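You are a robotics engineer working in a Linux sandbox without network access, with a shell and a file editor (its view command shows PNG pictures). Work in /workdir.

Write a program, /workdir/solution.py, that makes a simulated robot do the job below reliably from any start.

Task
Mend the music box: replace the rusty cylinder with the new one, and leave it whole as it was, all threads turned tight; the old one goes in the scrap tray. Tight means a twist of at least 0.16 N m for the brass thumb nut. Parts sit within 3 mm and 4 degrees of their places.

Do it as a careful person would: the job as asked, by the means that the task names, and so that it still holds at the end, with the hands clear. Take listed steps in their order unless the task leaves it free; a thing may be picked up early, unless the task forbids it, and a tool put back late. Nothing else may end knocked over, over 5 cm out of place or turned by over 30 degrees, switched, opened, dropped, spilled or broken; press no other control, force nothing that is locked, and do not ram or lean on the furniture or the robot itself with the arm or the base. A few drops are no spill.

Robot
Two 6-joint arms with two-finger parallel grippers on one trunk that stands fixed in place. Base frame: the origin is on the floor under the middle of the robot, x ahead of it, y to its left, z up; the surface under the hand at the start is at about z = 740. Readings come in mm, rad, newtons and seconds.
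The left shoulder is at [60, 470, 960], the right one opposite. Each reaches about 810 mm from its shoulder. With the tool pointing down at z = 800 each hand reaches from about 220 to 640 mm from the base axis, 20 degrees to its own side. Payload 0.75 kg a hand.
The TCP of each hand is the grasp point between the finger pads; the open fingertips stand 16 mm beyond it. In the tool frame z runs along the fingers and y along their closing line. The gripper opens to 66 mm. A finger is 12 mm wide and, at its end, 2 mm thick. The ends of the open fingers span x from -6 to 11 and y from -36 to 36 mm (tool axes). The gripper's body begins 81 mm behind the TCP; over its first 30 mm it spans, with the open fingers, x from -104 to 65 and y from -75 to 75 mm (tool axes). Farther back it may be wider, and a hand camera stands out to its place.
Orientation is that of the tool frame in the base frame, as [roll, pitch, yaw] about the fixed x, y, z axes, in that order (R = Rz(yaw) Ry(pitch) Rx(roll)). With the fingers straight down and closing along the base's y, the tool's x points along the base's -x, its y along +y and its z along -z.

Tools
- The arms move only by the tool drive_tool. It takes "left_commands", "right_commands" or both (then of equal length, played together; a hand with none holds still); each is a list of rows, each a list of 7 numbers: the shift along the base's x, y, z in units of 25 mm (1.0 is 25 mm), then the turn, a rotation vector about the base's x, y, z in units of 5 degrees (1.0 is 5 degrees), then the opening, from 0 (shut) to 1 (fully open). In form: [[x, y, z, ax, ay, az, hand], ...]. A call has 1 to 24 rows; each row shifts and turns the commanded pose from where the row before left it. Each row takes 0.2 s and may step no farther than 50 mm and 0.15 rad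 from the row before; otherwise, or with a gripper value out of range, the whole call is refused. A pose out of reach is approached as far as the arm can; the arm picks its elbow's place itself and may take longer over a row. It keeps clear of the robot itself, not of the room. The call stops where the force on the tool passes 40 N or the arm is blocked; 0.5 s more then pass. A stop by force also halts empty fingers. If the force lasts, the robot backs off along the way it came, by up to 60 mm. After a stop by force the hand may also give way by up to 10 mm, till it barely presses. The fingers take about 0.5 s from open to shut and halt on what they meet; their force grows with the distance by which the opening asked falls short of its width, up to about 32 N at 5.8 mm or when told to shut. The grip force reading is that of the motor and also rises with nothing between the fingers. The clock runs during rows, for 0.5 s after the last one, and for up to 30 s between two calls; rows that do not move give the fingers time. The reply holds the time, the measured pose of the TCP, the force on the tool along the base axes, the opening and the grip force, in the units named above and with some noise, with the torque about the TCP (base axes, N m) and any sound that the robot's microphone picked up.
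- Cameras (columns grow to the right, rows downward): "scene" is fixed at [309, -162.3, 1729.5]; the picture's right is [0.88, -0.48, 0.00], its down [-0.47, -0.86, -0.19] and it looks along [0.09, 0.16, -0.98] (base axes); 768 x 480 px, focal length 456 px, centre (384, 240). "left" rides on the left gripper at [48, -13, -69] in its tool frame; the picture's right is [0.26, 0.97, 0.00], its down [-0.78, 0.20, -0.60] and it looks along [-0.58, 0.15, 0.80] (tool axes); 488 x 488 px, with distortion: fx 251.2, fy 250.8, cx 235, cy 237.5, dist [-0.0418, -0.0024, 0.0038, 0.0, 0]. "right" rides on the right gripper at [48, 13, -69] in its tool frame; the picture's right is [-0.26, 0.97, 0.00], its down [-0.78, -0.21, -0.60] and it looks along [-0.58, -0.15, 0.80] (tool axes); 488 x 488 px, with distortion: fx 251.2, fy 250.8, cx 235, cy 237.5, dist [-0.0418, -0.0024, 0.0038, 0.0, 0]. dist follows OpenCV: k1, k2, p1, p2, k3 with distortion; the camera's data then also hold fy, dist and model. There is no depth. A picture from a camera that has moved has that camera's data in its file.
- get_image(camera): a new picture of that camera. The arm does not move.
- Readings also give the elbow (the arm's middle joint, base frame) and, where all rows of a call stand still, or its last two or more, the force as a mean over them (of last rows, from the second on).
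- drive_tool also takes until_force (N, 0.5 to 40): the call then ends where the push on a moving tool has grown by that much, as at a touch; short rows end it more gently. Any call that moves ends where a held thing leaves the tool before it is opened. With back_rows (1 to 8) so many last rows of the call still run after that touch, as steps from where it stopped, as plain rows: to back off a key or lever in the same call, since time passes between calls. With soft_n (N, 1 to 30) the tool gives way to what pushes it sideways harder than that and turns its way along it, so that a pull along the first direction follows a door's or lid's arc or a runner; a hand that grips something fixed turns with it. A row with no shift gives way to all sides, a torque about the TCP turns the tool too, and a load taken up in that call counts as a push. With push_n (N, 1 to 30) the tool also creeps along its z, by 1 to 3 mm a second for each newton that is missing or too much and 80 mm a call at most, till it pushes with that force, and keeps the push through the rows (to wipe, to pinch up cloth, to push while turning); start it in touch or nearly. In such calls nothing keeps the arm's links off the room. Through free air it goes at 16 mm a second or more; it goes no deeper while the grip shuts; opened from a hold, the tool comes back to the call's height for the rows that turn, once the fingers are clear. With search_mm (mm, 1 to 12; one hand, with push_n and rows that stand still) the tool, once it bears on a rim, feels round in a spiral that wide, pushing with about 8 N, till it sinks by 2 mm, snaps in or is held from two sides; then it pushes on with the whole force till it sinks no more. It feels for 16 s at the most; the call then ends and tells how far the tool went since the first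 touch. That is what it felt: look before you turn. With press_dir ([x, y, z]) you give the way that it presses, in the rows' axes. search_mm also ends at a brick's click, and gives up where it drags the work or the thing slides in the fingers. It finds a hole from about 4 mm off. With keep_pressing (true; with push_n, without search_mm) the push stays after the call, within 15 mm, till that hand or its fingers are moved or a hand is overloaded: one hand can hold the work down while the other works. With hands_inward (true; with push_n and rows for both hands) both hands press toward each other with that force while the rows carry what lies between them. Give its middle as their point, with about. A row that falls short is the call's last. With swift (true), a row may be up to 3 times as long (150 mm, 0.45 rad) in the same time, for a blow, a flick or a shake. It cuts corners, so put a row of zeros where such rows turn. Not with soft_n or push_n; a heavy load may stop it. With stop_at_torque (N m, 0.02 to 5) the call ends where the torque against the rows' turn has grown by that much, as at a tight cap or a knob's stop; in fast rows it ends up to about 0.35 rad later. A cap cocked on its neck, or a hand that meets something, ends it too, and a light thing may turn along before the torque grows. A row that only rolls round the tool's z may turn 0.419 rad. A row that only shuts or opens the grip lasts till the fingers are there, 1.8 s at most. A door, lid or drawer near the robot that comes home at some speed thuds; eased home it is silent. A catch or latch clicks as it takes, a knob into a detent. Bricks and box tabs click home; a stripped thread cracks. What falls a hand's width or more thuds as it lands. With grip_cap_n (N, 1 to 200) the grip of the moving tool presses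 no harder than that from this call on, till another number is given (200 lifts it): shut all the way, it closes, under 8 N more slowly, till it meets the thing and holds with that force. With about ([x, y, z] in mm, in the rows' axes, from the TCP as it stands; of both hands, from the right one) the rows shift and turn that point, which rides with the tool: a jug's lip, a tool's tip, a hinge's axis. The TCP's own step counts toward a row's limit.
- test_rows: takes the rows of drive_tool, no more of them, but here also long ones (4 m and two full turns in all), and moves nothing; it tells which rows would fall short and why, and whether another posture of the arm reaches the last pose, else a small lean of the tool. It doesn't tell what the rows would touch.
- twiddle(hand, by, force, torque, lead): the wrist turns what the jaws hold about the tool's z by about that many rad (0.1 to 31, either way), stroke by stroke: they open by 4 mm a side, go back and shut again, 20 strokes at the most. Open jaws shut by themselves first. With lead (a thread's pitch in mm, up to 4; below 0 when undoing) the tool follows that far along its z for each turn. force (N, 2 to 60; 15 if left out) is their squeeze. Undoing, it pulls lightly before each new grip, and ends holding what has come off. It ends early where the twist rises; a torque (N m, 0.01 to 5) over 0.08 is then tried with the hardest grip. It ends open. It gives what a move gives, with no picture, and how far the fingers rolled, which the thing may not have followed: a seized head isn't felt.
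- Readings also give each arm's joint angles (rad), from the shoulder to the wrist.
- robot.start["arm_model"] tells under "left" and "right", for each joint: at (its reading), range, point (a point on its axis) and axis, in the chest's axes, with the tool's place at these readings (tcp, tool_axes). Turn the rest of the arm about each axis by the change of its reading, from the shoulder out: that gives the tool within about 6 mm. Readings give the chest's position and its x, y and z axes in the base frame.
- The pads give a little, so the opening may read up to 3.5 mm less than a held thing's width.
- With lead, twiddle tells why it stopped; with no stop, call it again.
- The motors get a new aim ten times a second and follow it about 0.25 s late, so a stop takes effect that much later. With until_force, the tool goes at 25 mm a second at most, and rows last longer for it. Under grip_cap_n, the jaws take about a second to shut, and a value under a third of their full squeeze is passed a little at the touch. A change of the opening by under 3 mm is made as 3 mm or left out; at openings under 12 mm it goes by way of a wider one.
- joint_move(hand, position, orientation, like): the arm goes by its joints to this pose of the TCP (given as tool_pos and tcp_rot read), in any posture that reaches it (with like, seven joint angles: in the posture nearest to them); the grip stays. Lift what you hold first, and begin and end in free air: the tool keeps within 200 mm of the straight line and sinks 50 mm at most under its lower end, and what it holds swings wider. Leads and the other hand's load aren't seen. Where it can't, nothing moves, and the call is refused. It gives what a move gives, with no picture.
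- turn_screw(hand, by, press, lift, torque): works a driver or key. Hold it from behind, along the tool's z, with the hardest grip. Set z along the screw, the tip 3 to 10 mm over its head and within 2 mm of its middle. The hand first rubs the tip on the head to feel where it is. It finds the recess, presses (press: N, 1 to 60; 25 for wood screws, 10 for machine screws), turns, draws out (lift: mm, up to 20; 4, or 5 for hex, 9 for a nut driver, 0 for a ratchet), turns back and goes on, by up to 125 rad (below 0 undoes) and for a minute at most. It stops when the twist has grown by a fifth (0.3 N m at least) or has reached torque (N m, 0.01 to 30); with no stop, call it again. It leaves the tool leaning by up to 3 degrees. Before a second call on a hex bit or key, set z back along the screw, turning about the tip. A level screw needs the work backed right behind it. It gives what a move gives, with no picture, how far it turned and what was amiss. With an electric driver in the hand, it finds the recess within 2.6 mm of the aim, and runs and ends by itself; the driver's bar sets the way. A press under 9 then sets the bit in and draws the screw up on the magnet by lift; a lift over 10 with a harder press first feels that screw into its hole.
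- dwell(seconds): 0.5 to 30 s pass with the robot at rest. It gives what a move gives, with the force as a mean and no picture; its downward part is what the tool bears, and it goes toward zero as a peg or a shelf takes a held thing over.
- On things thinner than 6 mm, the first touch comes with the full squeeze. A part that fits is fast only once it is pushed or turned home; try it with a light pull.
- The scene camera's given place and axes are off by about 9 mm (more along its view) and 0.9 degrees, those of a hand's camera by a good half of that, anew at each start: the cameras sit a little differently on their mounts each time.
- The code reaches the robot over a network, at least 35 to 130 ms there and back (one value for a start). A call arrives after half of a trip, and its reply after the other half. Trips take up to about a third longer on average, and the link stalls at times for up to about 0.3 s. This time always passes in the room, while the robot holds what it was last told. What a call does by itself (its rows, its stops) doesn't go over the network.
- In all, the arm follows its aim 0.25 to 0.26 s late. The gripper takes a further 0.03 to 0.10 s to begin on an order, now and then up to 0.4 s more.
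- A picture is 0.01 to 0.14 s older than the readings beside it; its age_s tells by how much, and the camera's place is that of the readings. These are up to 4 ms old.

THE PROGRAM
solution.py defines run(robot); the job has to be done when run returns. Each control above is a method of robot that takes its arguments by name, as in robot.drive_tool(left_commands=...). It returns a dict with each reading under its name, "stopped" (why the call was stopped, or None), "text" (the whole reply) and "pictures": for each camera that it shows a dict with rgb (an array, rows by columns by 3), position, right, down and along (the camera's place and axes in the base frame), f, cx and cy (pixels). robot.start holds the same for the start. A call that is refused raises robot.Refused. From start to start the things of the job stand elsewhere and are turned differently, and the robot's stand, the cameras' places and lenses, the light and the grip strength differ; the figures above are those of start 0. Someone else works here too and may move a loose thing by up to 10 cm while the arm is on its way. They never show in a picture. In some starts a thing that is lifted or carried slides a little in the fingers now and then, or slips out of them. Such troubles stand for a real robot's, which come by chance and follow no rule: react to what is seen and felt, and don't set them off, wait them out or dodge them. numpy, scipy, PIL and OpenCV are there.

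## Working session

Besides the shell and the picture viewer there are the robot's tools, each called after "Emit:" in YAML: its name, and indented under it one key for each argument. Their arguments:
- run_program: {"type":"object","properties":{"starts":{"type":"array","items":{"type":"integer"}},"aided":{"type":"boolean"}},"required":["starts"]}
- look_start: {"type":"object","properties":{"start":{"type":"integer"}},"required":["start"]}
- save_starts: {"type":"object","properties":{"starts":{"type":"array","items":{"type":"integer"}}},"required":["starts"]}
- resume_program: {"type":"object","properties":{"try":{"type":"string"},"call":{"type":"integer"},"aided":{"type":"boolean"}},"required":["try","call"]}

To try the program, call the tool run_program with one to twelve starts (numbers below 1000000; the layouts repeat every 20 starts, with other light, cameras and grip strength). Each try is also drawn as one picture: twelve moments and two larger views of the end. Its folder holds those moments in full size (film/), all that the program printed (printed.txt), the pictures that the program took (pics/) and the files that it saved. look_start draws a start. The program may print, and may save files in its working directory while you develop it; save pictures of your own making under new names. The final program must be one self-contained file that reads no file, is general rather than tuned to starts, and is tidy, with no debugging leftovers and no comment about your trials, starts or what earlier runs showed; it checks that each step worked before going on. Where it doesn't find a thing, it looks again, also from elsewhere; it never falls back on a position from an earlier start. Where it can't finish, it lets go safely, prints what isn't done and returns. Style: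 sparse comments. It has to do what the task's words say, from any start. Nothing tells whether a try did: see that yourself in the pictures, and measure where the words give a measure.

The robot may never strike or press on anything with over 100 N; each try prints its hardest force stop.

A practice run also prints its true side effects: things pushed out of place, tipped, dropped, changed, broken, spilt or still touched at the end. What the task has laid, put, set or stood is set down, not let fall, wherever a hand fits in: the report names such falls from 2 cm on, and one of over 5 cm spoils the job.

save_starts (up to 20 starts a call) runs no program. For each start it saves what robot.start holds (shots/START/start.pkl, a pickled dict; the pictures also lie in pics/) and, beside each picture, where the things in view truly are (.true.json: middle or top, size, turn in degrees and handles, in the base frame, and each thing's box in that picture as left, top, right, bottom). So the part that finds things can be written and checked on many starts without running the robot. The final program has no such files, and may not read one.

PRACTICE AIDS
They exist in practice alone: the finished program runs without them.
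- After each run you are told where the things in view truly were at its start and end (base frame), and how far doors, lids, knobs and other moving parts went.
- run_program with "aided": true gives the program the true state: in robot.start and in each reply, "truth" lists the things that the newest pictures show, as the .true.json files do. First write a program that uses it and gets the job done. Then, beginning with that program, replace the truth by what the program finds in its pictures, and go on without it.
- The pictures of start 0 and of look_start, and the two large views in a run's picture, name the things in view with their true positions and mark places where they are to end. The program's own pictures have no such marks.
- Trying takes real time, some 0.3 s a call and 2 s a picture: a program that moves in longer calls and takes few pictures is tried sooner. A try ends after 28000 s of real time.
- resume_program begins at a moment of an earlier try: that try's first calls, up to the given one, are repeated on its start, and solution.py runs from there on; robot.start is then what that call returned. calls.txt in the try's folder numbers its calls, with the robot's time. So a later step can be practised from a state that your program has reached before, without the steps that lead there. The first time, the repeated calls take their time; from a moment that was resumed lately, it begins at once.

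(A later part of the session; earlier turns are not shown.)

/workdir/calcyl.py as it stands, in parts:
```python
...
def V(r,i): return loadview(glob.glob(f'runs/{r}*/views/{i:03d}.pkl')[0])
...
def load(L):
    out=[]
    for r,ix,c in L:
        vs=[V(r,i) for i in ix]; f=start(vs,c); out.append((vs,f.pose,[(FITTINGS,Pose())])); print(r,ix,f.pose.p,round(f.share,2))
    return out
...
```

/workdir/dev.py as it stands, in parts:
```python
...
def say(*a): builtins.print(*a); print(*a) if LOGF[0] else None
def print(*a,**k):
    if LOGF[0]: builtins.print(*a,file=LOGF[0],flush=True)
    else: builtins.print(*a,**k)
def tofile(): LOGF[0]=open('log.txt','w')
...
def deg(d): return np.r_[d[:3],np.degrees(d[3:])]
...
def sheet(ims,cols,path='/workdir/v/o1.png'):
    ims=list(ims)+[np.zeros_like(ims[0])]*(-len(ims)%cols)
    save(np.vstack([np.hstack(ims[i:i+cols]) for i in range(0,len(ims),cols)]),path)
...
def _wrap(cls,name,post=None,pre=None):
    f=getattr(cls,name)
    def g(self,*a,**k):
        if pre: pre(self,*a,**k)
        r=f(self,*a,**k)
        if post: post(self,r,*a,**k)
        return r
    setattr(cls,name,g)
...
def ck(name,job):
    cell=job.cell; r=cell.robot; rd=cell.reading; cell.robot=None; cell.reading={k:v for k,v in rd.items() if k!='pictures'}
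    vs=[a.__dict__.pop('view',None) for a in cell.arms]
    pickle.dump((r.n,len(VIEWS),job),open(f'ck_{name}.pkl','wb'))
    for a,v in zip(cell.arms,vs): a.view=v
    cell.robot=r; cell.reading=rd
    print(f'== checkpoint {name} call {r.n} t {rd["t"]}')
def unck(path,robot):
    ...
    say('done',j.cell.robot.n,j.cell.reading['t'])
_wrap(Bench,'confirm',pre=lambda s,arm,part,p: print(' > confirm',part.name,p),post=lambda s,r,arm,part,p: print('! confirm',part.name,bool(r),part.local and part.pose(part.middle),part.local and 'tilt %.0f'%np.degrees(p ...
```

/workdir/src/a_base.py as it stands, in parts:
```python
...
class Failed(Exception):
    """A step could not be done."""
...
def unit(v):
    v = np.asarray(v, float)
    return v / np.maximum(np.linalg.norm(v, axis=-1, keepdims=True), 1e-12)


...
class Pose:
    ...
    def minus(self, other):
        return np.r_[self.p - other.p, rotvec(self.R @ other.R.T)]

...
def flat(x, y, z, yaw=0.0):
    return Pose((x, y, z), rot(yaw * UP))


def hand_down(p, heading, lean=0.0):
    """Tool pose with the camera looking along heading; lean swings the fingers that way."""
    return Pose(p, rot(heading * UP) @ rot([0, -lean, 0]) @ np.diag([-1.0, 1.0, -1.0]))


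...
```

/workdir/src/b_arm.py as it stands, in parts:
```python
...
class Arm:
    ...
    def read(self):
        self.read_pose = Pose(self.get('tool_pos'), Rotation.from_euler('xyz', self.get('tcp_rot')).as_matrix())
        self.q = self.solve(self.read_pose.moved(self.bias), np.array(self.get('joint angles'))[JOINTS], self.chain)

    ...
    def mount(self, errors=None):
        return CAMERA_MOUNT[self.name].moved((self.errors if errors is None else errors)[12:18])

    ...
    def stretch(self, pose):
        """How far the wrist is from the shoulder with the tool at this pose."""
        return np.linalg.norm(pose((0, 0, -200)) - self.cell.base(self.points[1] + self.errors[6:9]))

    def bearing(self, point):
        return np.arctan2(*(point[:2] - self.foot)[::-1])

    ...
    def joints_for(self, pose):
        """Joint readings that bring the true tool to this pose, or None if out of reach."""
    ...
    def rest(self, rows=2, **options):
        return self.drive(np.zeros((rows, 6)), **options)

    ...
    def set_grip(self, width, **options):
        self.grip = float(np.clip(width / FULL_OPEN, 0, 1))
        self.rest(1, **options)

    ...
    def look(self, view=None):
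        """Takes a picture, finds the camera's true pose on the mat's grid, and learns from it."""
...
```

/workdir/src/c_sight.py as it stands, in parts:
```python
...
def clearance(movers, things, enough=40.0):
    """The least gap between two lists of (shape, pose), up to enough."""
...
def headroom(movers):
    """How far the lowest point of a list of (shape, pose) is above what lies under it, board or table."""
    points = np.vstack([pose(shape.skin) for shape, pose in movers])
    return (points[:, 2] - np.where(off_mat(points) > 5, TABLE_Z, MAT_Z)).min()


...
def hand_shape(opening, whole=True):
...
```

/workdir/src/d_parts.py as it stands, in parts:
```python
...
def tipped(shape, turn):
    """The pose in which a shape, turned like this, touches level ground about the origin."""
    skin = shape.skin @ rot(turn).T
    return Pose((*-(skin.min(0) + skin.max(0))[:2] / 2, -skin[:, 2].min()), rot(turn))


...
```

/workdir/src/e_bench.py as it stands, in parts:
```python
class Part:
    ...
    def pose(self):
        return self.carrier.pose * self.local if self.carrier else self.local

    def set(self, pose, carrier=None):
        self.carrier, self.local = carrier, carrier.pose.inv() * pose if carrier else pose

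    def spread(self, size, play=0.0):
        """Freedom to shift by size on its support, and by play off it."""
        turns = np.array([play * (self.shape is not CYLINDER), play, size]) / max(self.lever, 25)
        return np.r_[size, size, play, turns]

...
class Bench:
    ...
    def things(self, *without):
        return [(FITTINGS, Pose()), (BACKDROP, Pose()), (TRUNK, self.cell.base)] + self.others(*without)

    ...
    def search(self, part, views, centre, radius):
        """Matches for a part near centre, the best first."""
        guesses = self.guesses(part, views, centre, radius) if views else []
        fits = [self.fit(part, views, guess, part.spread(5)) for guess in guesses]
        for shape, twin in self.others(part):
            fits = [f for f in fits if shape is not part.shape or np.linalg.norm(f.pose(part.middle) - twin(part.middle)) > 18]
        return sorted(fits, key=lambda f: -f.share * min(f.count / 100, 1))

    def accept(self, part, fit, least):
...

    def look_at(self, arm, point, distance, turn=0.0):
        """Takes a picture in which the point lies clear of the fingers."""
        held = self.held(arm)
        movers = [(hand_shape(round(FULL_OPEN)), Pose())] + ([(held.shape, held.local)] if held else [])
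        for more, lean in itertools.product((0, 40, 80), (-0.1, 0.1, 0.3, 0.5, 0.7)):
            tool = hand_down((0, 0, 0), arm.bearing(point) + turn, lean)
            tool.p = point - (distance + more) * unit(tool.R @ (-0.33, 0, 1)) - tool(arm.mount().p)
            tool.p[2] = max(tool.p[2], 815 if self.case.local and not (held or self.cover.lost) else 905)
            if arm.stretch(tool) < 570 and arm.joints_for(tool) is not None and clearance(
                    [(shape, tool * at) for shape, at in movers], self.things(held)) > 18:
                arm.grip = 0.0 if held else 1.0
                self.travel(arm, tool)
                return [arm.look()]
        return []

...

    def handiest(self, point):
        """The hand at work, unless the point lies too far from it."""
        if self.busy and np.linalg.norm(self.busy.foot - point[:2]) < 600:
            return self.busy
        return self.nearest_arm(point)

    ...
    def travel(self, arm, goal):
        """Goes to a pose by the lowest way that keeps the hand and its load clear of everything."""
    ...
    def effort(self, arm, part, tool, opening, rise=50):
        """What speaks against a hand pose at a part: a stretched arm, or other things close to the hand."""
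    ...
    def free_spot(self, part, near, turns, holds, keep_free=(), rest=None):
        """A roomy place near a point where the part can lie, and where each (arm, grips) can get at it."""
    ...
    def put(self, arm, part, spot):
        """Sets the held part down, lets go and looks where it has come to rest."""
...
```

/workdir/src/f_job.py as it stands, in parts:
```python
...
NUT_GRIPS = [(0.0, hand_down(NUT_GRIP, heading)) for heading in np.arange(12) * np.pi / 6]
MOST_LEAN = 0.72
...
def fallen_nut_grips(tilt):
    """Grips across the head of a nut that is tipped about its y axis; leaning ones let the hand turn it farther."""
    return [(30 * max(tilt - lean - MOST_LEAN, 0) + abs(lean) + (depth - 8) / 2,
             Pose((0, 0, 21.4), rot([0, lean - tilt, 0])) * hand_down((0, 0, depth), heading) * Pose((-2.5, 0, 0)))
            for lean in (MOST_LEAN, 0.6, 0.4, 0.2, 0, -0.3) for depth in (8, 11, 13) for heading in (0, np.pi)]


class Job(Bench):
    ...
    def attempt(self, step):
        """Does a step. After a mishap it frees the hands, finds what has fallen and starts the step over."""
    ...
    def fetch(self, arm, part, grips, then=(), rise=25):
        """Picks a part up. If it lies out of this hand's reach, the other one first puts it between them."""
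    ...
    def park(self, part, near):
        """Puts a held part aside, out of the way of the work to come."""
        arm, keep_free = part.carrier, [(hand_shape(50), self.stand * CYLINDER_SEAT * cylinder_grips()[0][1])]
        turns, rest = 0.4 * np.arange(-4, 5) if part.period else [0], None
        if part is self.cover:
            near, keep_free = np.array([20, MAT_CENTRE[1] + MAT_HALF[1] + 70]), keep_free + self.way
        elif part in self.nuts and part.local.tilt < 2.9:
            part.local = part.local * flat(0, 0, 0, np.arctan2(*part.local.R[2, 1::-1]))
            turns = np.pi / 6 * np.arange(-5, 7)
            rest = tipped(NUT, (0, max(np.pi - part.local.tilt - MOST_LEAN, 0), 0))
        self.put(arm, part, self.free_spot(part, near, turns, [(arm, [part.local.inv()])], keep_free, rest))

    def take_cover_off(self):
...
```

```bash
cd /workdir && grep -n '^!\|^ > \(put\|pick\|find\|reach\)\|creep left\|Start' runs/032_start205/log.txt | cut -c1-150 | head -90
```

```text
4: > find l thumb nut  
65:! cshare 0.44 0.49
66:! confirm thumb nut False [ 54.6  175.07 842.04] tilt 0
159:! cshare 0.36 0.42
160:! confirm thumb nut False [ 54.6  175.07 842.04] tilt 0
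204:! cshare 0.37 0.45
205:! confirm thumb nut True [ 32.18  93.6  799.01] tilt 71
206: > pick l thumb nut 
207: > reach_for l thumb nut  
214: > find l thumb nut   
277:! cshare 0.47 0.49
278:! confirm thumb nut True [125.84  71.52 759.  ] tilt 90
308:! mishap in on0 Failed('the thumb nut lies otherwise than it did') call 551
310:Starting the step over: the thumb nut lies otherwise than it did
311: > pick l thumb nut 
312: > reach_for l thumb nut  
331: < creep left 0.3
338: > put l thumb nut [ 27.  234.6 751.5]
355: < creep left 0.2
361: > find l thumb nut   
398:! cshare 0.52 0.52
399:! confirm thumb nut True [ 17.89 216.76 759.  ] tilt 90
400: > pick l thumb nut 
401: > reach_for l thumb nut  
419: < creep left -0.7
426: > put l thumb nut [ 26.2 235.  751.5]
439: < creep left 0.0
445: > find l thumb nut   
483:! cshare 0.53 0.55
484:! confirm thumb nut True [ 17.81 215.33 759.  ] tilt 90
485: > pick l thumb nut 
486: > reach_for l thumb nut  
504: < creep left -1.5
511: > put l thumb nut [ 25.6 235.1 751.5]
527: < creep left -0.1
533: > find l thumb nut   
570:! cshare 0.51 0.56
571:! confirm thumb nut True [ 20.39 215.75 759.  ] tilt 90
572: > pick l thumb nut 
573: > reach_for l thumb nut  
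590: < creep left 0.9
597: > put l thumb nut [ 25.3 235.2 751.5]
613: < creep left 0.2
619: > find l thumb nut   
662:! cshare 0.53 0.54
663:! confirm thumb nut True [ 17.85 215.43 759.  ] tilt 90
664: > pick l thumb nut 
665: > reach_for l thumb nut  
682: < creep left 0.7
689: > put l thumb nut [ 24.6 235.4 751.5]
704: < creep left -0.1
710: > find l thumb nut   
747:! cshare 0.53 0.57
748:! confirm thumb nut True [ 20.58 215.68 759.  ] tilt 90
749: > pick l thumb nut 
750: > reach_for l thumb nut  
767: < creep left 0.8
774: > put l thumb nut [ 24.1 235.5 751.5]
790: < creep left -0.1
796: > find l thumb nut   
840:! cshare 0.57 0.58
841:! confirm thumb nut True [ 20.31 216.81 759.  ] tilt 90
862:! mishap in on0 Failed('a fallen thumb nut does not stand up') call 773
864:Starting the step over: a fallen thumb nut does not stand up
865: > pick l thumb nut 
866: > reach_for l thumb nut  
882: < creep left 0.9
889: > put l thumb nut [ 23.4 247.6 751.5]
903: < creep left -0.5
909: > find l thumb nut   
946:! cshare 0.50 0.50
947:! confirm thumb nut True [ 19.69 228.32 759.  ] tilt 90
948: > pick l thumb nut 
949: > reach_for l thumb nut  
965: < creep left -1.4
972: > put l thumb nut [ 22.9 247.7 751.5]
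987: < creep left -0.0
993: > find l thumb nut   
1030:! cshare 0.53 0.53
1031:! confirm thumb nut True [ 20.03 226.84 759.  ] tilt 90
1032: > pick l thumb nut 
1033: > reach_for l thumb nut  
1051: < creep left -0.3
1058: > put l thumb nut [ 22.3 247.7 751.5]
1073: < creep left 0.2
1079: > find l thumb nut   
1116:! cshare 0.50 0.53
1117:! confirm thumb nut True [ 21.02 226.75 759.  ] tilt 90
1118: > pick l thumb nut 
1119: > reach_for l thumb nut  
```

```bash
cd /workdir && grep -n '^!\|^ > \(put\)\|creep left\|Start' runs/032_start205/log.txt | cut -c1-150 | tail -42 | head -30; sed -n 1,12p runs/032_start205/log.txt | cut -c1-150; grep -n 'look v' runs/032_start205/log.txt | head -14 | cut -c1-40 | tr '\n' ' '; sed -n 400,445p runs/032_start205/log.txt | cut -c1-120
```

```text
1058: > put l thumb nut [ 22.3 247.7 751.5]
1073: < creep left 0.2
1116:! cshare 0.50 0.53
1117:! confirm thumb nut True [ 21.02 226.75 759.  ] tilt 90
1137: < creep left -0.0
1144: > put l thumb nut [ 21.9 247.7 751.5]
1160: < creep left -0.1
1203:! cshare 0.52 0.55
1204:! confirm thumb nut True [ 21.44 228.14 759.  ] tilt 90
1223: < creep left 0.5
1230: > put l thumb nut [ 21.3 247.7 751.5]
1246: < creep left -0.1
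1289:! cshare 0.50 0.53
1290:! confirm thumb nut True [ 20.79 228.06 759.  ] tilt 90
1309: < creep left 0.5
1316: > put l thumb nut [ 20.8 259.7 751.5]
1333: < creep left -0.2
1376:! cshare 0.50 0.52
1377:! confirm thumb nut True [ 22.64 239.51 759.  ] tilt 90
1398:! mishap in on0 Failed('a fallen thumb nut does not stand up') call 992
1400:Starting the step over: a fallen thumb nut does not stand up
1420: < creep left -0.2
1427: > put l thumb nut [ 20.5 270.  750.5]
1442: < creep left 0.3
1485:! cshare 0.52 0.52
1486:! confirm thumb nut True [ 13.79 253.77 757.47] tilt 71
1507: < creep left -0.1
1514: > put l thumb nut [  9.  266.3 748.2]
1528: < creep left 0.2
1572:! cshare 0.61 0.69
  c518 t635 l n1 p   52.4  134.0  891.4 tilt 0.4 q5  2.66 op 29.7 F  -2.8   2.7  -0.5 Tz  0.06 
  c519 t636 l n5 p   52.9  132.5  924.2 tilt 0.4 q5  2.66 op 29.7 F   0.2  -1.0  -1.8 Tz  0.02 
  c520 t638 l n2 p   52.2  133.2  949.6 tilt 0.6 q5  2.66 op 65.5 F   0.3   0.3  -1.0 Tz  0.03 
 > find l thumb nut  
 > travel l [ 61.8 186.  882.1]
  c521 t643 l n24 p   61.3  186.4  882.2 tilt 5.7 q5 -0.03 op 65.5 F   0.7  -0.7   1.0 Tz -0.03 
  c522 t644 l n1 p   60.9  187.3  880.9 tilt 6.1 q5 -0.05 op 65.5 F  -0.5   0.3   0.9 Tz -0.01 
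  look v68 grid 4247 0.98 [ 0.3   0.54  0.02 -0.13  0.04 -0.02]
   fit v68 thumb nu s5.0 share 0.37 n 152 d   0.1  -5.3   0.0 |   0.0   0.0   0.0
   fit v68 thumb nu s5.0 share 0.45 n  77 d  -2.4  -1.6   0.0 |   0.0   0.0  -0.0
   fit v68 thumb nu s5.0 share 0.31 n 119 d  -6.3  -0.2   0.0 |   0.0   0.0   0.1
   fit v68 thumb nu s5.0 share 0.25 n 181 d  -0.9  -2.9   0.0 |   0.0   0.0  -0.0
8:  look v68 grid 4247 0.98 [ 0.3   0.54 36:  look v69 grid 1646 0.99 [-0.36  0.0 39:  look v70 grid 1509 0.96 [-3.55 -0.2 69:  look v71 grid 2139 0.99 [-0.24  0.1 98:  look v72 grid 3947 0.99 [ 0.18  0.1 129:  look v73 grid 2707 0.98 [-0.01  0. 132:  look v74 grid 2820 0.96 [-0.17  0. 163:  look v75 grid 5552 0.99 [-0.04  0. 184:  look v76 grid 2746 0.99 [-0.08  0. 187:  look v77 grid 3092 0.98 [0.2  0.15 211:  look v78 grid 3911 0.99 [ 0.32 -0. 248:  look v79 grid 1619 0.99 [-0.66 -0. 251:  look v80 grid 1482 0.98 [-3.71  0. 315:  look v81 grid 2595 0.97 [ 0.5  -0.  > pick l thumb nut 
 > reach_for l thumb nut  
 > travel l [ 14.2 207.  827. ]
  c591 t781 l n10 p   14.1  206.2  827.9 tilt 0.3 q5 -1.36 op 66.0 F   1.4  -0.2  -2.2 Tz  0.08 
  look v88 grid 4845 0.99 [-0.2  -0.16 -0.19  0.02  0.02  0.01]
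   fit v88 thumb nu s4.0 share 0.47 n 197 d   0.3  -0.4   0.0 |  -0.0   0.0  -0.9
  c593 t782 l n5 p   12.5  208.1  790.6 tilt 0.3 q5 -1.36 op 36.1 F   1.3  -0.5   1.5 Tz  0.04 
  look v89 grid 4139 0.98 [-0.01  0.12 -0.08 -0.   -0.01 -0.01]
   fit v89 thumb nu s2.0 share 0.49 n 195 d   0.1  -0.3   0.0 |  -0.0   0.0  -0.6
  c595 t784 l n5 p   16.2  206.2  782.1 tilt 0.2 q5 -1.37 op 36.1 F  -2.1   1.1   1.6 Tz -0.04 
 > creep l [ 14.2 206.7 767. ]    
  c596 t785 l n1 p   17.3  205.1  780.2 tilt 0.3 q5 -1.37 op 36.1 F  -0.4   0.9   0.7 Tz -0.05 
  c597 t786 l n1 p   17.7  205.1  778.3 tilt 0.6 q5 -1.37 op 36.1 F  -0.3  -0.6   1.2 Tz -0.02 
  c598 t786 l n1 p   16.2  205.5  776.2 tilt 0.7 q5 -1.37 op 36.1 F   0.5  -0.2   1.4 Tz -0.04 
  c599 t787 l n1 p   15.0  206.1  773.7 tilt 0.7 q5 -1.37 op 36.1 F   0.4   0.5   1.1 Tz  0.01 
  c600 t788 l n1 p   14.0  206.6  771.5 tilt 0.7 q5 -1.37 op 36.1 F   0.5  -1.1   1.5 Tz  0.00 
  c601 t789 l n1 p   13.8  206.8  770.6 tilt 0.7 q5 -1.37 op 36.1 F  -0.4  -0.4   2.6 Tz  0.01 
  c602 t790 l n1 p   13.3  206.8  768.1 tilt 0.5 q5 -1.37 op 36.1 F   0.2   0.2   1.8 Tz  0.03 
  c603 t790 l n1 p   13.2  207.0  766.3 tilt 0.4 q5 -1.37 op 36.1 F   0.4  -0.2   2.0 Tz  0.03 
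 < creep left -0.7
  c604 t791 l n1 p   13.6  206.9  766.1 tilt 0.6 q5 -1.37 op 24.4 F  -0.1  -0.5   6.0 Tz  0.04 
  look v90 grid 3137 0.92 [-0.19 -0.04 -0.31  0.01 -0.1  -0.01]
   fit v90 thumb nu s2.0 share 0.54 n 145 d   0.0  -0.0  -0.0 |   0.0   0.0   0.0
 > lift l 
  c606 t794 l n8 p   13.6  205.4  782.1 tilt 0.9 q5 -1.37 op 24.4 F  -0.3   0.5  -2.8 Tz -0.05 
  c607 t794 l n1 p   13.0  207.3  790.0 tilt 0.3 q5 -1.37 op 24.4 F  -0.2   0.1  -3.7 Tz -0.01 
 > put l thumb nut [ 26.2 235.  751.5]
 > travel l [ 21.4 222.5 797.7]
  c608 t803 l n8 p   26.9  223.7  799.1 tilt 40.9 q5 -2.47 op 24.4 F   0.6   0.3   0.6 Tz  0.02 
  look v91 grid 3320 0.96 [-0.01  0.06 -0.28 -0.02  0.01 -0.02]
   fit v91 thumb nu s2.0 share 0.51 n 145 d  -0.0  -0.0   0.0 |   0.0   0.0   0.0
  c610 t805 l n7 p   14.9  223.1  779.1 tilt 41.0 q5 -2.52 op 24.4 F   0.7  -0.3   0.8 Tz -0.09 
 > creep l [ 21.4 222.5 772.6]
  c611 t806 l n1 p   15.3  222.7  775.6 tilt 41.4 q5 -2.53 op 24.4 F  -1.8   0.2   0.9 Tz  0.05 
  c612 t806 l n1 p   18.4  222.2  774.4 tilt 41.4 q5 -2.53 op 24.4 F  -2.3   0.9   1.2 Tz  0.04 
  c613 t807 l n1 p   19.5  222.5  773.7 tilt 41.3 q5 -2.53 op 24.4 F  -2.1  -0.1   1.8 Tz -0.04 
  c614 t808 l n1 p   20.8  222.0  772.6 tilt 41.3 q5 -2.53 op 24.4 F  -2.8   0.2   5.5 Tz -0.05 
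  c615 t808 l n1 p   21.0  221.9  772.6 tilt 41.3 q5 -2.53 op 24.4 F  -3.1   2.0   7.3 Tz -0.04 
  c616 t809 l n1 p   21.0  221.9  772.6 tilt 41.3 q5 -2.53 op 24.4 F  -2.9   1.4   4.3 Tz  0.00 
 < creep left 0.0
 > let_go l thumb nut [ 25.5 234.4 751.5]
  c617 t810 l n1 p   21.4  222.1  772.5 tilt 41.2 q5 -2.53 op 36.3 F  -1.2   0.7   0.5 Tz -0.04 
  c618 t812 l n5 p   32.2  242.6  799.8 tilt 41.7 q5 -2.48 op 36.3 F  -0.6  -0.4  -1.7 Tz  0.07 
  c619 t813 l n2 p   38.6  258.3  818.5 tilt 41.5 q5 -2.44 op 66.0 F  -0.3   0.0  -2.0 Tz  0.05 
  look v92 grid 3780 0.99 [-0.01 -0.55 -0.24  0.05 -0.03  0.04]
 > find l thumb nut   
```

```bash
cd /workdir && cat > t8.py <<'E'
from calcyl import *
r=sys.argv[1]; ix=[int(a) for a in sys.argv[2:]]
ims=[]
for i in ix:
    im=(255*(V(r,i).rgb/255.)**.7).astype(np.uint8); im=cv2.resize(im,(400,400),interpolation=cv2.INTER_AREA); cv2.putText(im,str(i),(4,16),0,.6,(255,255,0),2); ims.append(im)
sheet(ims,4)
E
python3 t8.py 032 68 69 70 71 73 74 75 76
```

```text
(no output)
```

View /workdir/v/o1.png

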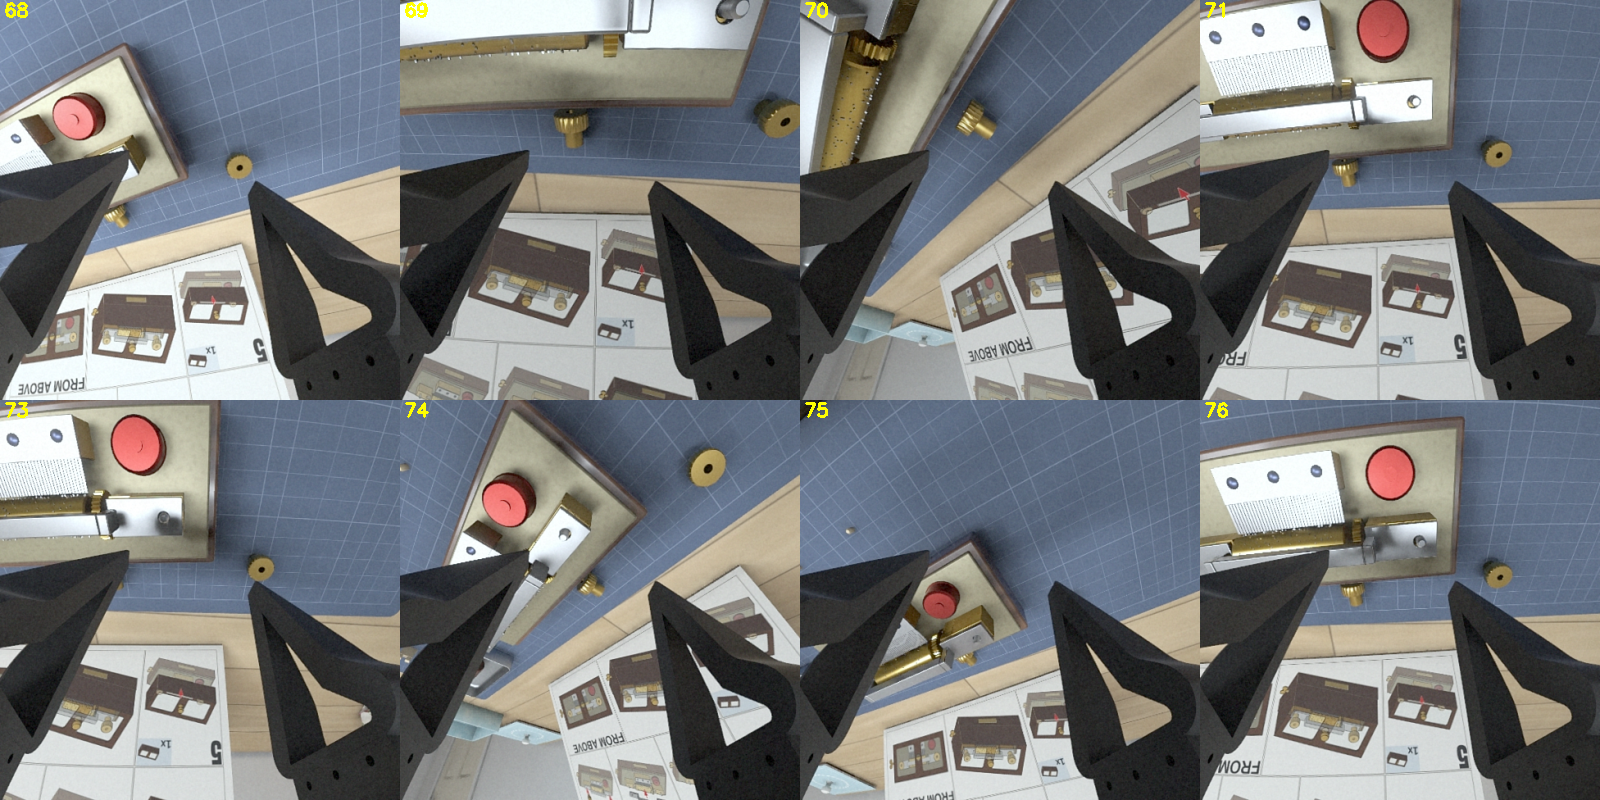

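```bash
cd /workdir && python3 - <<'E'
def sub(path,a,b):
    s=open(path).read(); assert s.count(a)==1,(path,a,s.count(a)); open(path,'w').write(s.replace(a,b))
B='src/e_bench.py'; J='src/f_job.py'
s=open(B).read()
a=s.index("    def look_at("); b=s.index("    def handiest(")
s=s[:a]+'''    def look_at(self, arm, point, distance, turn=0.0, slant=-0.2):
        """Takes a picture in which the point lies clear of the fingers."""
        held = self.held(arm)
        movers = [(hand_shape(round(FULL_OPEN)), Pose())] + ([(held.shape, held.local)] if held else [])
        leans = sorted(np.arange(-0.2, 0.7, 0.16), key=lambda lean: abs(lean - slant))
        for more, swing, lean in itertools.product((0, 40, 80), (turn, turn / 2), leans):
            tool = hand_down((0, 0, 0), arm.bearing(point) + swing, lean)
            tool.p = point - (distance + more) * unit(tool.R @ (-0.25, 0, 1)) - tool(arm.mount().p)
            tool.p[2] = max(tool.p[2], 815 if self.case.local and not (held or self.cover.lost) else 905)
            if arm.stretch(tool) < 570 and arm.joints_for(tool) is not None and clearance(
                    [(shape, tool * at) for shape, at in movers], self.things(held)) > 18:
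                arm.grip = 0.0 if held else 1.0
                self.travel(arm, tool)
                return [arm.look()]
        return []

    def examine(self, arm, part, point):
        """Looks at a place from above and from two sides. Gives the best match there, even askew, and the pictures."""
        views = []
        for turn, slant in ((0, -0.2), (1.1, 0.28), (-1.1, 0.28)):
            views += self.look_at(arm, point, 130 + 0.6 * part.lever, turn, slant)
            fit = next(iter(self.search(part, views, point, 26)), None)
            if fit is None or fit.share < 0.27:
                return []
            point = fit.pose(part.middle)
        askew = self.fit(part, views, fit.pose, part.spread(6, 10))
        askew = self.fit(part, views, askew.pose, part.spread(3, 4))
        askew.share -= 0.07
        print('! examine %s %.2f %.2f' % (part.name, fit.share, askew.share), point, 'tilt %.0f' % np.degrees(fit.pose.tilt))
        return [(askew if askew.share > fit.share and fit.share < 0.45 else fit, views)]

    def find(self, arm, part, centre, radius, views=()):
        """Searches for a part from one place after another, asking less as it goes on. Gives close pictures of it."""
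        views, tried, matches = list(views), [], []
        places = [(0, 0, 0), (40, -60, 0.6), (40, 60, -0.6), (-80, 0, 0), (0, -170, 0), (0, 170, 0), (110, 0, 0)]
        for n, (dx, dy, turn) in enumerate([(0, 0, None)] * bool(views) + places):
            if turn is not None:
                views = views[-1:] + self.look_at(arm, centre + (dx, dy, 0), 230 + 0.6 * part.lever, turn)
            least = max((0.41 if part.period else 0.45) - 0.025 * n, 0.33)
            for fit in self.search(part, views, centre, radius + np.hypot(dx, dy))[:3]:
                point = fit.pose(part.middle)
                if fit.share > 0.3 and all(np.linalg.norm(point - other) > 20 for other in tried):
                    tried.append(point)
                    matches += self.examine(arm if self.held(arm) else self.handiest(point), part, point)
                for match, close in sorted(matches, key=lambda item: -item[0].share):
                    if self.accept(part, match, least):
                        return close
        raise Failed(f'the {part.name} is not to be found')

'''+s[b:]
open(B,'w').write(s)
sub(J,'''        turns, rest = 0.4 * np.arange(-4, 5) if part.period else [0], None
''','''        turns, rest, holds = 0.4 * np.arange(-4, 5) if part.period else [0], None, []
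''')
sub(J,'''        self.put(arm, part, self.free_spot(part, near, turns, [(arm, [part.local.inv()])], keep_free, rest))
''','''            if rest.tilt > 0.3:
                holds = [(arm, [Pose((0, 0, 25)) * grip for _, grip in fallen_nut_grips(rest.tilt)[:2]])]
        self.put(arm, part, self.free_spot(part, near, turns, [(arm, [part.local.inv()])] + holds, keep_free, rest))
''')
s=open('dev.py').read()
s=s[:s.index("_wrap(Bench,'confirm'")]+"_wrap(Bench,'find',post=lambda s,r,arm,part,*a: print('! found',part.name,part.pose(part.middle),'tilt %.0f'%np.degrees(part.pose.tilt)))\n"
open('dev.py','w').write(s)
E
cat > t7.py <<'E'
from calcyl import *
class R: 
    start=pickle.load(open('shots/5/start.pkl','rb')); Refused=Exception
j=unck('030_start205/ck_fail.pkl',R()); nut=j.nuts[0]
for t in (1.231,np.pi/2,np.pi):
  for yaw in (0,1.57,3.14,4.7):
    nut.set(flat(-20,300,746,yaw)*tipped(NUT,(0,t,0)))
    print('%.2f %.1f'%(t,yaw),' '.join('%.0f'%(c+j.effort(j.arm,nut,nut.pose*g,36)) for c,g in fallen_nut_grips(t)[:24]))
for c,g in fallen_nut_grips(np.pi/2)[:2]+fallen_nut_grips(np.pi)[:6]:
    print(headroom([(hand_shape(36),flat(0,0,746)*tipped(NUT,(0,np.pi/2,0))*g)]),headroom([(hand_shape(36),flat(0,0,746)*tipped(NUT,(0,np.pi,0))*g)]))
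E
python3 t7.py
```

```text
1.23 0.0 23 inf 18 inf 14 inf 3 inf 4 inf 3 inf 4 6 5 7 6 8 10 11 11 12 12 13
1.23 1.6 150 2 151 2 152 3 37 1 39 2 40 3 4 4 5 5 6 6 10 10 11 11 12 12
1.23 3.1 283 inf 245 inf 228 inf 179 inf 150 inf 132 inf 36 4 30 5 29 6 10 10 11 11 12 12
1.23 4.7 150 2 131 2 118 4 75 1 77 2 78 3 5 4 6 5 7 6 10 10 11 11 12 12
1.57 0.0 27 inf 22 inf 18 inf 12 inf 11 inf 12 inf 15 17 15 17 16 18 20 22 21 22 22 23
1.57 1.6 171 6 173 6 174 7 52 10 54 10 55 11 15 15 15 15 16 16 20 20 21 21 22 22
1.57 3.1 287 inf 249 inf 246 inf 189 inf 159 inf 141 inf 54 15 44 15 44 16 20 20 21 21 22 22
1.57 4.7 162 6 136 7 137 8 83 10 84 10 85 11 16 15 18 15 19 16 20 20 21 21 22 22
3.14 0.0 inf inf inf inf inf inf inf inf inf inf inf inf inf inf inf inf 68 inf inf inf inf inf 72 74
3.14 1.6 inf inf inf inf inf inf inf inf inf inf inf inf inf inf inf inf 68 inf inf inf inf inf 72 73
3.14 3.1 inf inf inf inf inf inf inf inf inf inf inf inf inf inf inf inf 84 inf inf inf inf inf 72 73
3.14 4.7 inf inf inf inf inf inf inf inf inf inf inf inf inf inf inf inf 68 inf inf inf inf inf 72 73
4.018323143001226 -198.5316284841423
2.6995537990583216 -165.4521764019429
-1.942835044426488 -3.4816768569987744
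-8.38207434804417 -4.800446200941678
0.0353189714879818 -1.2262596695761658
-6.403920332129815 -2.54502901351907
1.3540883154308858 0.2773517887056869
-5.085150988186797 -1.0414175552372171
```

```bash
cd /workdir && python3 - <<'E'
def sub(path,a,b):
    s=open(path).read(); assert s.count(a)==1,(path,a,s.count(a)); open(path,'w').write(s.replace(a,b))
J='src/f_job.py'
sub(J,'''    return [(30 * max(tilt - lean - MOST_LEAN, 0) + abs(lean) + (depth - 8) / 2,
             Pose((0, 0, 21.4), rot([0, lean - tilt, 0])) * hand_down((0, 0, depth), heading) * Pose((-2.5, 0, 0)))
''','''    head = (0, 0, 21.4 + 3.4 * min(np.cos(tilt), 0))
    return [(30 * (max(tilt - lean, MOST_LEAN) - max(tilt - MOST_LEAN, MOST_LEAN)) + abs(lean) + (depth - 8) / 2,
             Pose(head, rot([0, lean - tilt, 0])) * hand_down((0, 0, depth), heading) * Pose((-2.5, 0, 0)))
''')
E
cat > droptest.py <<'E'
from dev import *
def drop(j,part,grips,where,speed=None):
    """where: part pose at release"""
    arm=j.arm
    if not j.held(arm): j.attempt(lambda:j.fetch(arm,part,grips()))
    j.travel(arm,where*part.local.inv())
    arm.set_grip(66); part.set(part.pose); part.lost=True; arm.grip=0.9
    n=j.cell.robot.n; say('--- drop',part.name,where.p,'call',n); ck('drop%d'%n,j)
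    first=[]
    def step():
        if not first: first.append(1); say('  found',part.pose(part.middle),'tilt %.0f'%np.degrees(part.pose.tilt),'after',j.cell.robot.n-n)
        try: j.fetch(arm,part,grips())
        except Exception as e: print(traceback.format_exc()); say('  mishap',repr(e)); raise
    j.attempt(step)
    say('  held again after',j.cell.robot.n-n,'in hand',deg((arm.pose.inv()*part.pose).minus(Pose()))[:3])
E
cat > solution.py <<'E'
import sys; sys.path.insert(0,'/workdir')
from droptest import *
def run(robot):
    tofile(); j=unck('030_start205/ck_bridge2.pkl',robot); nut=j.nuts[0]; C=j.case.pose
    def at(p,tilt=0,h=0): return flat(*p,h)*Pose(R=rot([0,tilt,0]))*flat(0,0,0,nut.pose.yaw-h)
    j.attempt(lambda:j.fetch(j.arm,nut,NUT_GRIPS))
    for p,t,h in [((-20,280,840),.5,0),(C((-100,12,110)),0,0),(C((-60,45,100)),0,0),(C((0,-20,110)),0,0),(C((-80,-62,110)),.2,0),((0,300,850),.7,2)]:
        drop(j,nut,lambda:NUT_GRIPS,at(p,t,h))
    j.park(nut,nut.pose.p)
E
```

```text
(no output)
```

Emit:
resume_program:
  try: "030_start205"
  call: 501
  aided: true

```text
start 205: the program crashed; ended at 628 s after 16 calls; force stops 0; side effects: none; picture: runs/033_start205/film.png
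truly, at the start (base frame, mm): walnut music box case middle [395.0, 128.0, 788.0], turned -85.0 degrees; new cylinder middle [319.0, -145.0, 760.0], turned 133.0 degrees; steel bridge middle [406.0, 139.0, 830.0], turned -85.0 degrees; glazed cover middle [394.0, 138.0, 832.0], turned -85.0 degrees; brass thumb nut middle [400.0, 221.0, 836.0], turned -85.0 degrees; brass thumb nut middle [413.0, 58.0, 836.0], turned -85.0 degrees; rusty cylinder middle [406.0, 139.0, 815.0], turned -85.0 degrees; scrap tray top [449.0, -162.0, 750.0], turned -88.0 degrees; blue craft board middle [353.0, 96.0, 755.0], turned -88.0 degrees; scrap tray middle [449.0, -162.0, 759.0], turned -88.0 degrees; music box leaflet middle [692.0, 96.0, 873.0], turned -86.0 degrees
truly, at the end (base frame, mm): walnut music box case middle [394.0, 129.0, 788.0], turned -85.0 degrees; new cylinder middle [406.0, 139.0, 815.0], turned -85.0 degrees; steel bridge middle [406.0, 140.0, 830.0], turned -85.0 degrees; glazed cover middle [351.0, 610.0, 787.0], turned 6.0 degrees; brass thumb nut middle [328.0, 351.0, 758.0], turned 129.0 degrees; brass thumb nut middle [450.0, 314.0, 759.0], turned 179.0 degrees; rusty cylinder middle [457.0, -161.0, 764.0], turned 93.0 degrees; scrap tray top [450.0, -162.0, 750.0], turned -88.0 degrees; blue craft board middle [353.0, 96.0, 755.0], turned -88.0 degrees; scrap tray middle [450.0, -162.0, 759.0], turned -88.0 degrees; keepsake box middle [545.0, -500.0, 764.0], turned -90.0 degrees; music box leaflet middle [692.0, 96.0, 873.0], turned -86.0 degrees
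Traceback (most recent call last):
  File "solution.py", line 8, in run
    drop(j,nut,lambda:NUT_GRIPS,at(p,t,h))
    ~~~~^^^^^^^^^^^^^^^^^^^^^^^^^^^^^^^^^^
  File "/workdir/droptest.py", line 6, in drop
    j.travel(arm,where*part.local.inv())
    ~~~~~~~~^^^^^^^^^^^^^^^^^^^^^^^^^^^^
  File "/workdir/dev.py", line 72, in g
    r=f(self,*a,**k)
  File "/workdir/src/e_bench.py", line 236, in travel
    self.feel(arm)
    ~~~~~~~~~^^^^^
  File "/workdir/src/e_bench.py", line 191, in feel
    raise Failed(f'the {part.name} has slipped from the fingers')
dev.Failed: the thumb nut has slipped from the fingers
```

```bash
cd /workdir && python3 - <<'E'
s=open('droptest.py').read()
s=s.replace('''    if not j.held(arm): j.attempt(lambda:j.fetch(arm,part,grips()))
    j.travel(arm,where*part.local.inv())
''','''    def go():
        if not j.held(arm): j.fetch(arm,part,grips())
        j.travel(arm,where()*part.local.inv())
    try: go()
    except Failed as e: say('  real mishap',e); j.attempt(go)
''').replace("where.p,'call'","part.pose.p,'call'")
open('droptest.py','w').write(s)
E
sed -i 's/lambda:NUT_GRIPS,at(p,t,h))/lambda:NUT_GRIPS,lambda:at(p,t,h))/' solution.py
```

```text
(no output)
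```

Emit:
resume_program:
  try: "030_start205"
  call: 501
  aided: true

```text
start 205: the program crashed; ended at 1517 s after 818 calls; force stops 0; side effects: none; picture: runs/034_start205/film.png
truly, at the start (base frame, mm): walnut music box case middle [395.0, 128.0, 788.0], turned -85.0 degrees; new cylinder middle [319.0, -145.0, 760.0], turned 133.0 degrees; steel bridge middle [406.0, 139.0, 830.0], turned -85.0 degrees; glazed cover middle [394.0, 138.0, 832.0], turned -85.0 degrees; brass thumb nut middle [400.0, 221.0, 836.0], turned -85.0 degrees; brass thumb nut middle [413.0, 58.0, 836.0], turned -85.0 degrees; rusty cylinder middle [406.0, 139.0, 815.0], turned -85.0 degrees; scrap tray top [449.0, -162.0, 750.0], turned -88.0 degrees; blue craft board middle [353.0, 96.0, 755.0], turned -88.0 degrees; scrap tray middle [449.0, -162.0, 759.0], turned -88.0 degrees; music box leaflet middle [692.0, 96.0, 873.0], turned -86.0 degrees
truly, at the end (base frame, mm): walnut music box case middle [379.0, 124.0, 788.0], turned -76.0 degrees; new cylinder middle [388.0, 136.0, 815.0], turned -76.0 degrees; steel bridge middle [387.0, 136.0, 830.0], turned -76.0 degrees; glazed cover middle [351.0, 610.0, 787.0], turned 6.0 degrees; brass thumb nut middle [399.0, 227.0, 805.0], turned -166.0 degrees; brass thumb nut middle [451.0, 311.0, 759.0], turned 179.0 degrees; rusty cylinder middle [457.0, -165.0, 765.0], turned 93.0 degrees; scrap tray top [450.0, -165.0, 750.0], turned -88.0 degrees; blue craft board middle [354.0, 93.0, 755.0], turned -88.0 degrees; scrap tray middle [450.0, -165.0, 759.0], turned -88.0 degrees; music box leaflet middle [692.0, 96.0, 873.0], turned -86.0 degrees; keepsake box middle [545.0, -500.0, 764.0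], turned -90.0 degrees

--- drop thumb nut [-22.18 281.09 837.14] call 587
  found [ -7.56 274.54 757.47] tilt 71 after 12
  held again after 61 in hand [-0.88  0.   29.22]
--- drop thumb nut [ 47.74 152.94 853.61] call 650
  found [ 23.05 233.32 759.  ] tilt 90 after 12
  held again after 112 in hand [ 0.71  0.   30.1 ]
--- drop thumb nut [ 85.2  114.22 847.25] call 766
  found [ 77.16 138.63 804.2 ] tilt 90 after 12
  mishap Failed('the left hand does not get round the thumb nut')
  mishap Failed('the left hand does not get round the thumb nut')
  mishap Failed('the left hand does not get round the thumb nut')
  mishap Failed('the left hand does not get round the thumb nut')
  mishap Failed('the left hand does not get round the thumb nut')
  mishap Failed('the left hand does not get round the thumb nut')
Traceback (most recent call last):
  File "/workdir/src/f_job.py", line 58, in attempt
    return step()
  File "/workdir/droptest.py", line 15, in step
    try: j.fetch(arm,part,grips())
         ~~~~~~~^^^^^^^^^^^^^^^^^^
  File "/workdir/src/f_job.py", line 120, in fetch
    self.stand_up(part)
    ~~~~~~~~~~~~~^^^^^^
  File "/workdir/src/f_job.py", line 148, in stand_up
    self.pick(arm, nut, [(cost, spin * grip) for cost, grip in fallen_nut_grips(tilt) for spin in spins])
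    ~~~~~~~~~^^^^^^^^^^^^^^^^^^^^^^^^^^^^^^^^^^^^^^^^^^^^^^^^^^^^^^^^^^^^^^^^^^^^^^^^^^^^^^^^^^^^^^^^^^^^
  File "/workdir/dev.py", line 72, in g
    r=f(self,*a,**k)
  File "/workdir/src/e_bench.py", line 308, in pick
    grip = self.reach_for(arm, part, grips, then)
  File "/workdir/dev.py", line 72, in g
    r=f(self,*a,**k)
  File "/workdir/src/e_bench.py", line 285, in reach_for
    raise Failed(f'the {arm.name} hand does not get round the {part.name}')
dev.Failed: the left hand does not get round the thumb nut

The above exception was the direct cause of the following exception:

Traceback (most recent call last):
  File "solution.py", line 8, in run
    drop(j,nut,lambda:NUT_GRIPS,lambda:at(p,t,h))
    ~~~~^^^^^^^^^^^^^^^^^^^^^^^^^^^^^^^^^^^^^^^^^
  File "/workdir/droptest.py", line 17, in drop
    j.attempt(step)
    ~~~~~~~~~^^^^^^
  File "/workdir/src/f_job.py", line 61, in attempt
    raise Failed(str(mishap)) from mishap
dev.Failed: the left hand does not get round the thumb nut
```

```bash
cd /workdir && L=runs/034_start205/log.txt; n=$(grep -n 'call 766' $L | head -1 | cut -d: -f1); grep -n '^!' $L | cut -c1-110 | head -40; tail -n +$n $L | grep -v 'fit v.* s5.0' | sed -n 18,75p | cut -c1-130
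```

```text
100:! examine thumb nut 0.54 0.48 [-56.76 286.74 757.47] tilt 71
101:! found thumb nut [-56.76 286.74 757.47] tilt 71
213:! examine thumb nut 0.67 0.60 [-20.97 287.4  759.45] tilt 0
214:! found thumb nut [-20.97 287.4  759.45] tilt 0
319:! examine thumb nut 0.49 0.44 [ -7.56 274.54 757.47] tilt 71
320:! found thumb nut [ -7.56 274.54 757.47] tilt 71
485:! examine thumb nut 0.51 0.45 [ 23.05 233.32 759.  ] tilt 90
486:! found thumb nut [ 23.05 233.32 759.  ] tilt 90
600:! examine thumb nut 0.44 0.41 [ 13.16 256.13 759.  ] tilt 90
617:! found thumb nut [ 13.16 256.13 759.  ] tilt 90
733:! examine thumb nut 0.68 0.61 [ 25.83 273.99 759.45] tilt 0
734:! found thumb nut [ 25.83 273.99 759.45] tilt 0
889:! examine thumb nut 0.46 0.44 [ 77.16 138.63 804.2 ] tilt 90
890:! found thumb nut [ 77.16 138.63 804.2 ] tilt 90
  c777 t1020 l n3 p   96.2  149.4  906.9 tilt 16.4 q5 -1.43 op 66.0 F  -1.1   0.3  -0.6 Tz  0.03 
  look v122 grid 1972 0.97 [-0.27 -0.    0.04  0.02 -0.07  0.03]
   fit v122 thumb nu s6.0 share 0.51 n 587 d  -0.0   0.2   0.6 |   1.2  -0.0   0.5
   fit v122 thumb nu s3.0 share 0.51 n 586 d  -0.0   0.0  -0.0 |   0.1  -0.0  -0.0
! examine thumb nut 0.46 0.44 [ 77.16 138.63 804.2 ] tilt 90
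! found thumb nut [ 77.16 138.63 804.2 ] tilt 90
  found [ 77.16 138.63 804.2 ] tilt 90 after 12
 > pick l thumb nut 
 > reach_for l thumb nut  
 > travel l [ 64.5 193.8 855.9]
  c779 t1029 l n24 p   71.2  181.5  865.4 tilt 37.8 q5  0.27 op 66.0 F   2.3  -1.1  -1.1 Tz -0.02 
  c780 t1033 l n15 p   61.5  195.1  850.7 tilt 41.3 q5  1.03 op 66.0 F   2.4  -1.5  -1.5 Tz -0.09 
  look v123 grid 5325 0.98 [ 0.13  0.38 -0.28 -0.01 -0.02  0.01]
   fit v123 thumb nu s4.0 share 0.60 n 220 d  -0.1  -0.1   0.0 |  -0.0   0.0  -0.1
  c782 t1034 l n5 p   71.9  171.5  829.8 tilt 41.4 q5  0.99 op 36.1 F  -1.3   0.7   1.6 Tz -0.06 
  look v124 grid 3623 0.98 [-0.15 -0.17  0.08 -0.   -0.05  0.02]
   fit v124 thumb nu s2.0 share 0.51 n 222 d  -0.2   0.0   0.0 |   0.0  -0.0  -0.3
  c784 t1036 l n5 p   74.8  167.5  823.7 tilt 41.4 q5  0.98 op 36.1 F  -5.1   5.8   7.8 Tz -0.23 
 > creep l [ 73.3 155.3 810.8]    
  c785 t1037 l n1 p   77.3  167.5  822.7 tilt 41.6 q5  0.97 op 35.6 F   2.2   2.1   0.7 Tz  0.01 
  c786 t1038 l n1 p   77.6  166.4  821.2 tilt 41.7 q5  0.94 op 35.4 F   2.9   5.1   3.4 Tz -0.11 
  c787 t1038 l n1 p   77.5  166.5  820.8 tilt 41.7 q5  0.95 op 35.4 F   1.9   5.6   5.6 Tz -0.06 
  c788 t1039 l n1 p   77.4  166.5  818.5 tilt 41.6 q5  0.94 op 35.4 F   1.5   8.9   8.6 Tz -0.13 
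  c789 t1040 l n1 p   76.9  166.7  818.0 tilt 41.5 q5  0.96 op 35.0 F   7.1   3.2  -1.1 Tz  0.11 
 < creep left 12.3
  c790 t1041 l n1 p   63.7  169.6  830.1 tilt 41.1 q5  1.01 op 36.1 F   2.3  -1.0  -2.1 Tz  0.09 
 > travel l [ 64.5 193.9 855.9]
  c791 t1042 l n1 p   65.5  170.2  857.1 tilt 41.1 q5  1.14 op 66.0 F  -0.2  -1.0  -1.3 Tz  0.07 
  c792 t1042 l n1 p   61.7  194.0  854.5 tilt 41.2 q5  1.07 op 66.0 F   2.4  -1.0  -1.5 Tz  0.02 
  look v125 grid 5296 0.98 [ 0.39  0.27  0.07 -0.03 -0.08  0.09]
   fit v125 thumb nu s4.0 share 0.61 n 220 d  -0.3  -0.3   0.0 |  -0.0  -0.0  -2.4
  c794 t1044 l n5 p   72.8  171.1  831.9 tilt 41.4 q5  1.00 op 36.1 F  -0.9  -0.1   1.5 Tz -0.06 
  look v126 grid 3518 0.97 [-0.58 -0.1   0.2   0.06 -0.01 -0.11]
   fit v126 thumb nu s2.0 share 0.53 n 222 d  -0.2  -0.0   0.0 |   0.0  -0.0  -1.9
  c796 t1046 l n6 p   74.4  167.1  823.9 tilt 41.5 q5  0.97 op 36.8 F  -8.9   9.6  14.8 Tz -0.28 
 > creep l [ 74.  155.3 810.8]    
  c797 t1047 l n1 p   75.4  167.0  823.7 tilt 41.7 q5  0.96 op 37.0 F  -9.3  13.1  17.5 Tz -0.49 
  c798 t1048 l n2 p   73.4  168.2  823.2 tilt 41.3 q5  0.99 op 36.1 F   1.1   0.9  -1.4 Tz  0.07 
 < creep left 17.1
  c799 t1049 l n1 p   66.8  174.1  829.0 tilt 40.9 q5  1.02 op 36.1 F   2.5  -0.6  -2.1 Tz  0.02 
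 > travel l [ 65.9 194.  855.9]
  c800 t1050 l n1 p   67.2  174.2  857.7 tilt 40.8 q5  1.16 op 66.0 F  -0.2  -0.3  -2.0 Tz  0.08 
  c801 t1051 l n1 p   64.4  194.1  853.6 tilt 41.1 q5  1.07 op 66.0 F   3.2  -0.6  -1.0 Tz  0.00 
  look v127 grid 5182 0.98 [ 0.48  0.02 -0.28 -0.04 -0.04  0.03]
   fit v127 thumb nu s4.0 share 0.59 n 220 d  -0.4  -0.2   0.0 |   0.0   0.0  -1.3
  c803 t1053 l n5 p   71.4  169.8  830.9 tilt 41.5 q5  0.99 op 36.1 F  -1.5   1.0   0.6 Tz -0.11 
  look v128 grid 3604 0.98 [-0.43  0.07  0.16 -0.02  0.01  0.02]
   fit v128 thumb nu s2.0 share 0.54 n 222 d  -0.1   0.1   0.0 |  -0.0   0.0  -0.7
  c805 t1055 l n6 p   75.6  166.8  823.9 tilt 41.6 q5  0.97 op 36.3 F  -6.2   7.1   9.8 Tz -0.15 
 > creep l [ 74.1 155.3 810.8]    
  c806 t1055 l n1 p   76.4  166.6  823.9 tilt 41.7 q5  0.96 op 36.6 F  -2.8   8.7  10.0 Tz -0.21 
  c807 t1056 l n1 p   76.4  166.8  823.8 tilt 41.7 q5  0.97 op 36.1 F  -1.1   5.6   8.1 Tz -0.14 
 < creep left 16.9
  c808 t1057 l n1 p   64.5  171.7  829.8 tilt 40.9 q5  1.02 op 36.1 F   2.7  -0.1  -2.6 Tz  0.01 
 > travel l [ 66.8 191.7 860.7]
  c809 t1058 l n2 p   65.8  171.6  861.5 tilt 41.1 q5  1.15 op 66.0 F   0.5  -1.2  -2.9 Tz  0.07 
  c810 t1064 l n24 p   66.0  191.3  861.5 tilt 41.3 q5 -1.71 op 66.0 F   1.7  -0.4  -1.5 Tz  0.11 
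  c811 t1065 l n4 p   65.3  193.1  860.8 tilt 41.3 q5 -2.05 op 66.0 F   2.7  -1.2  -2.6 Tz  0.02 
```

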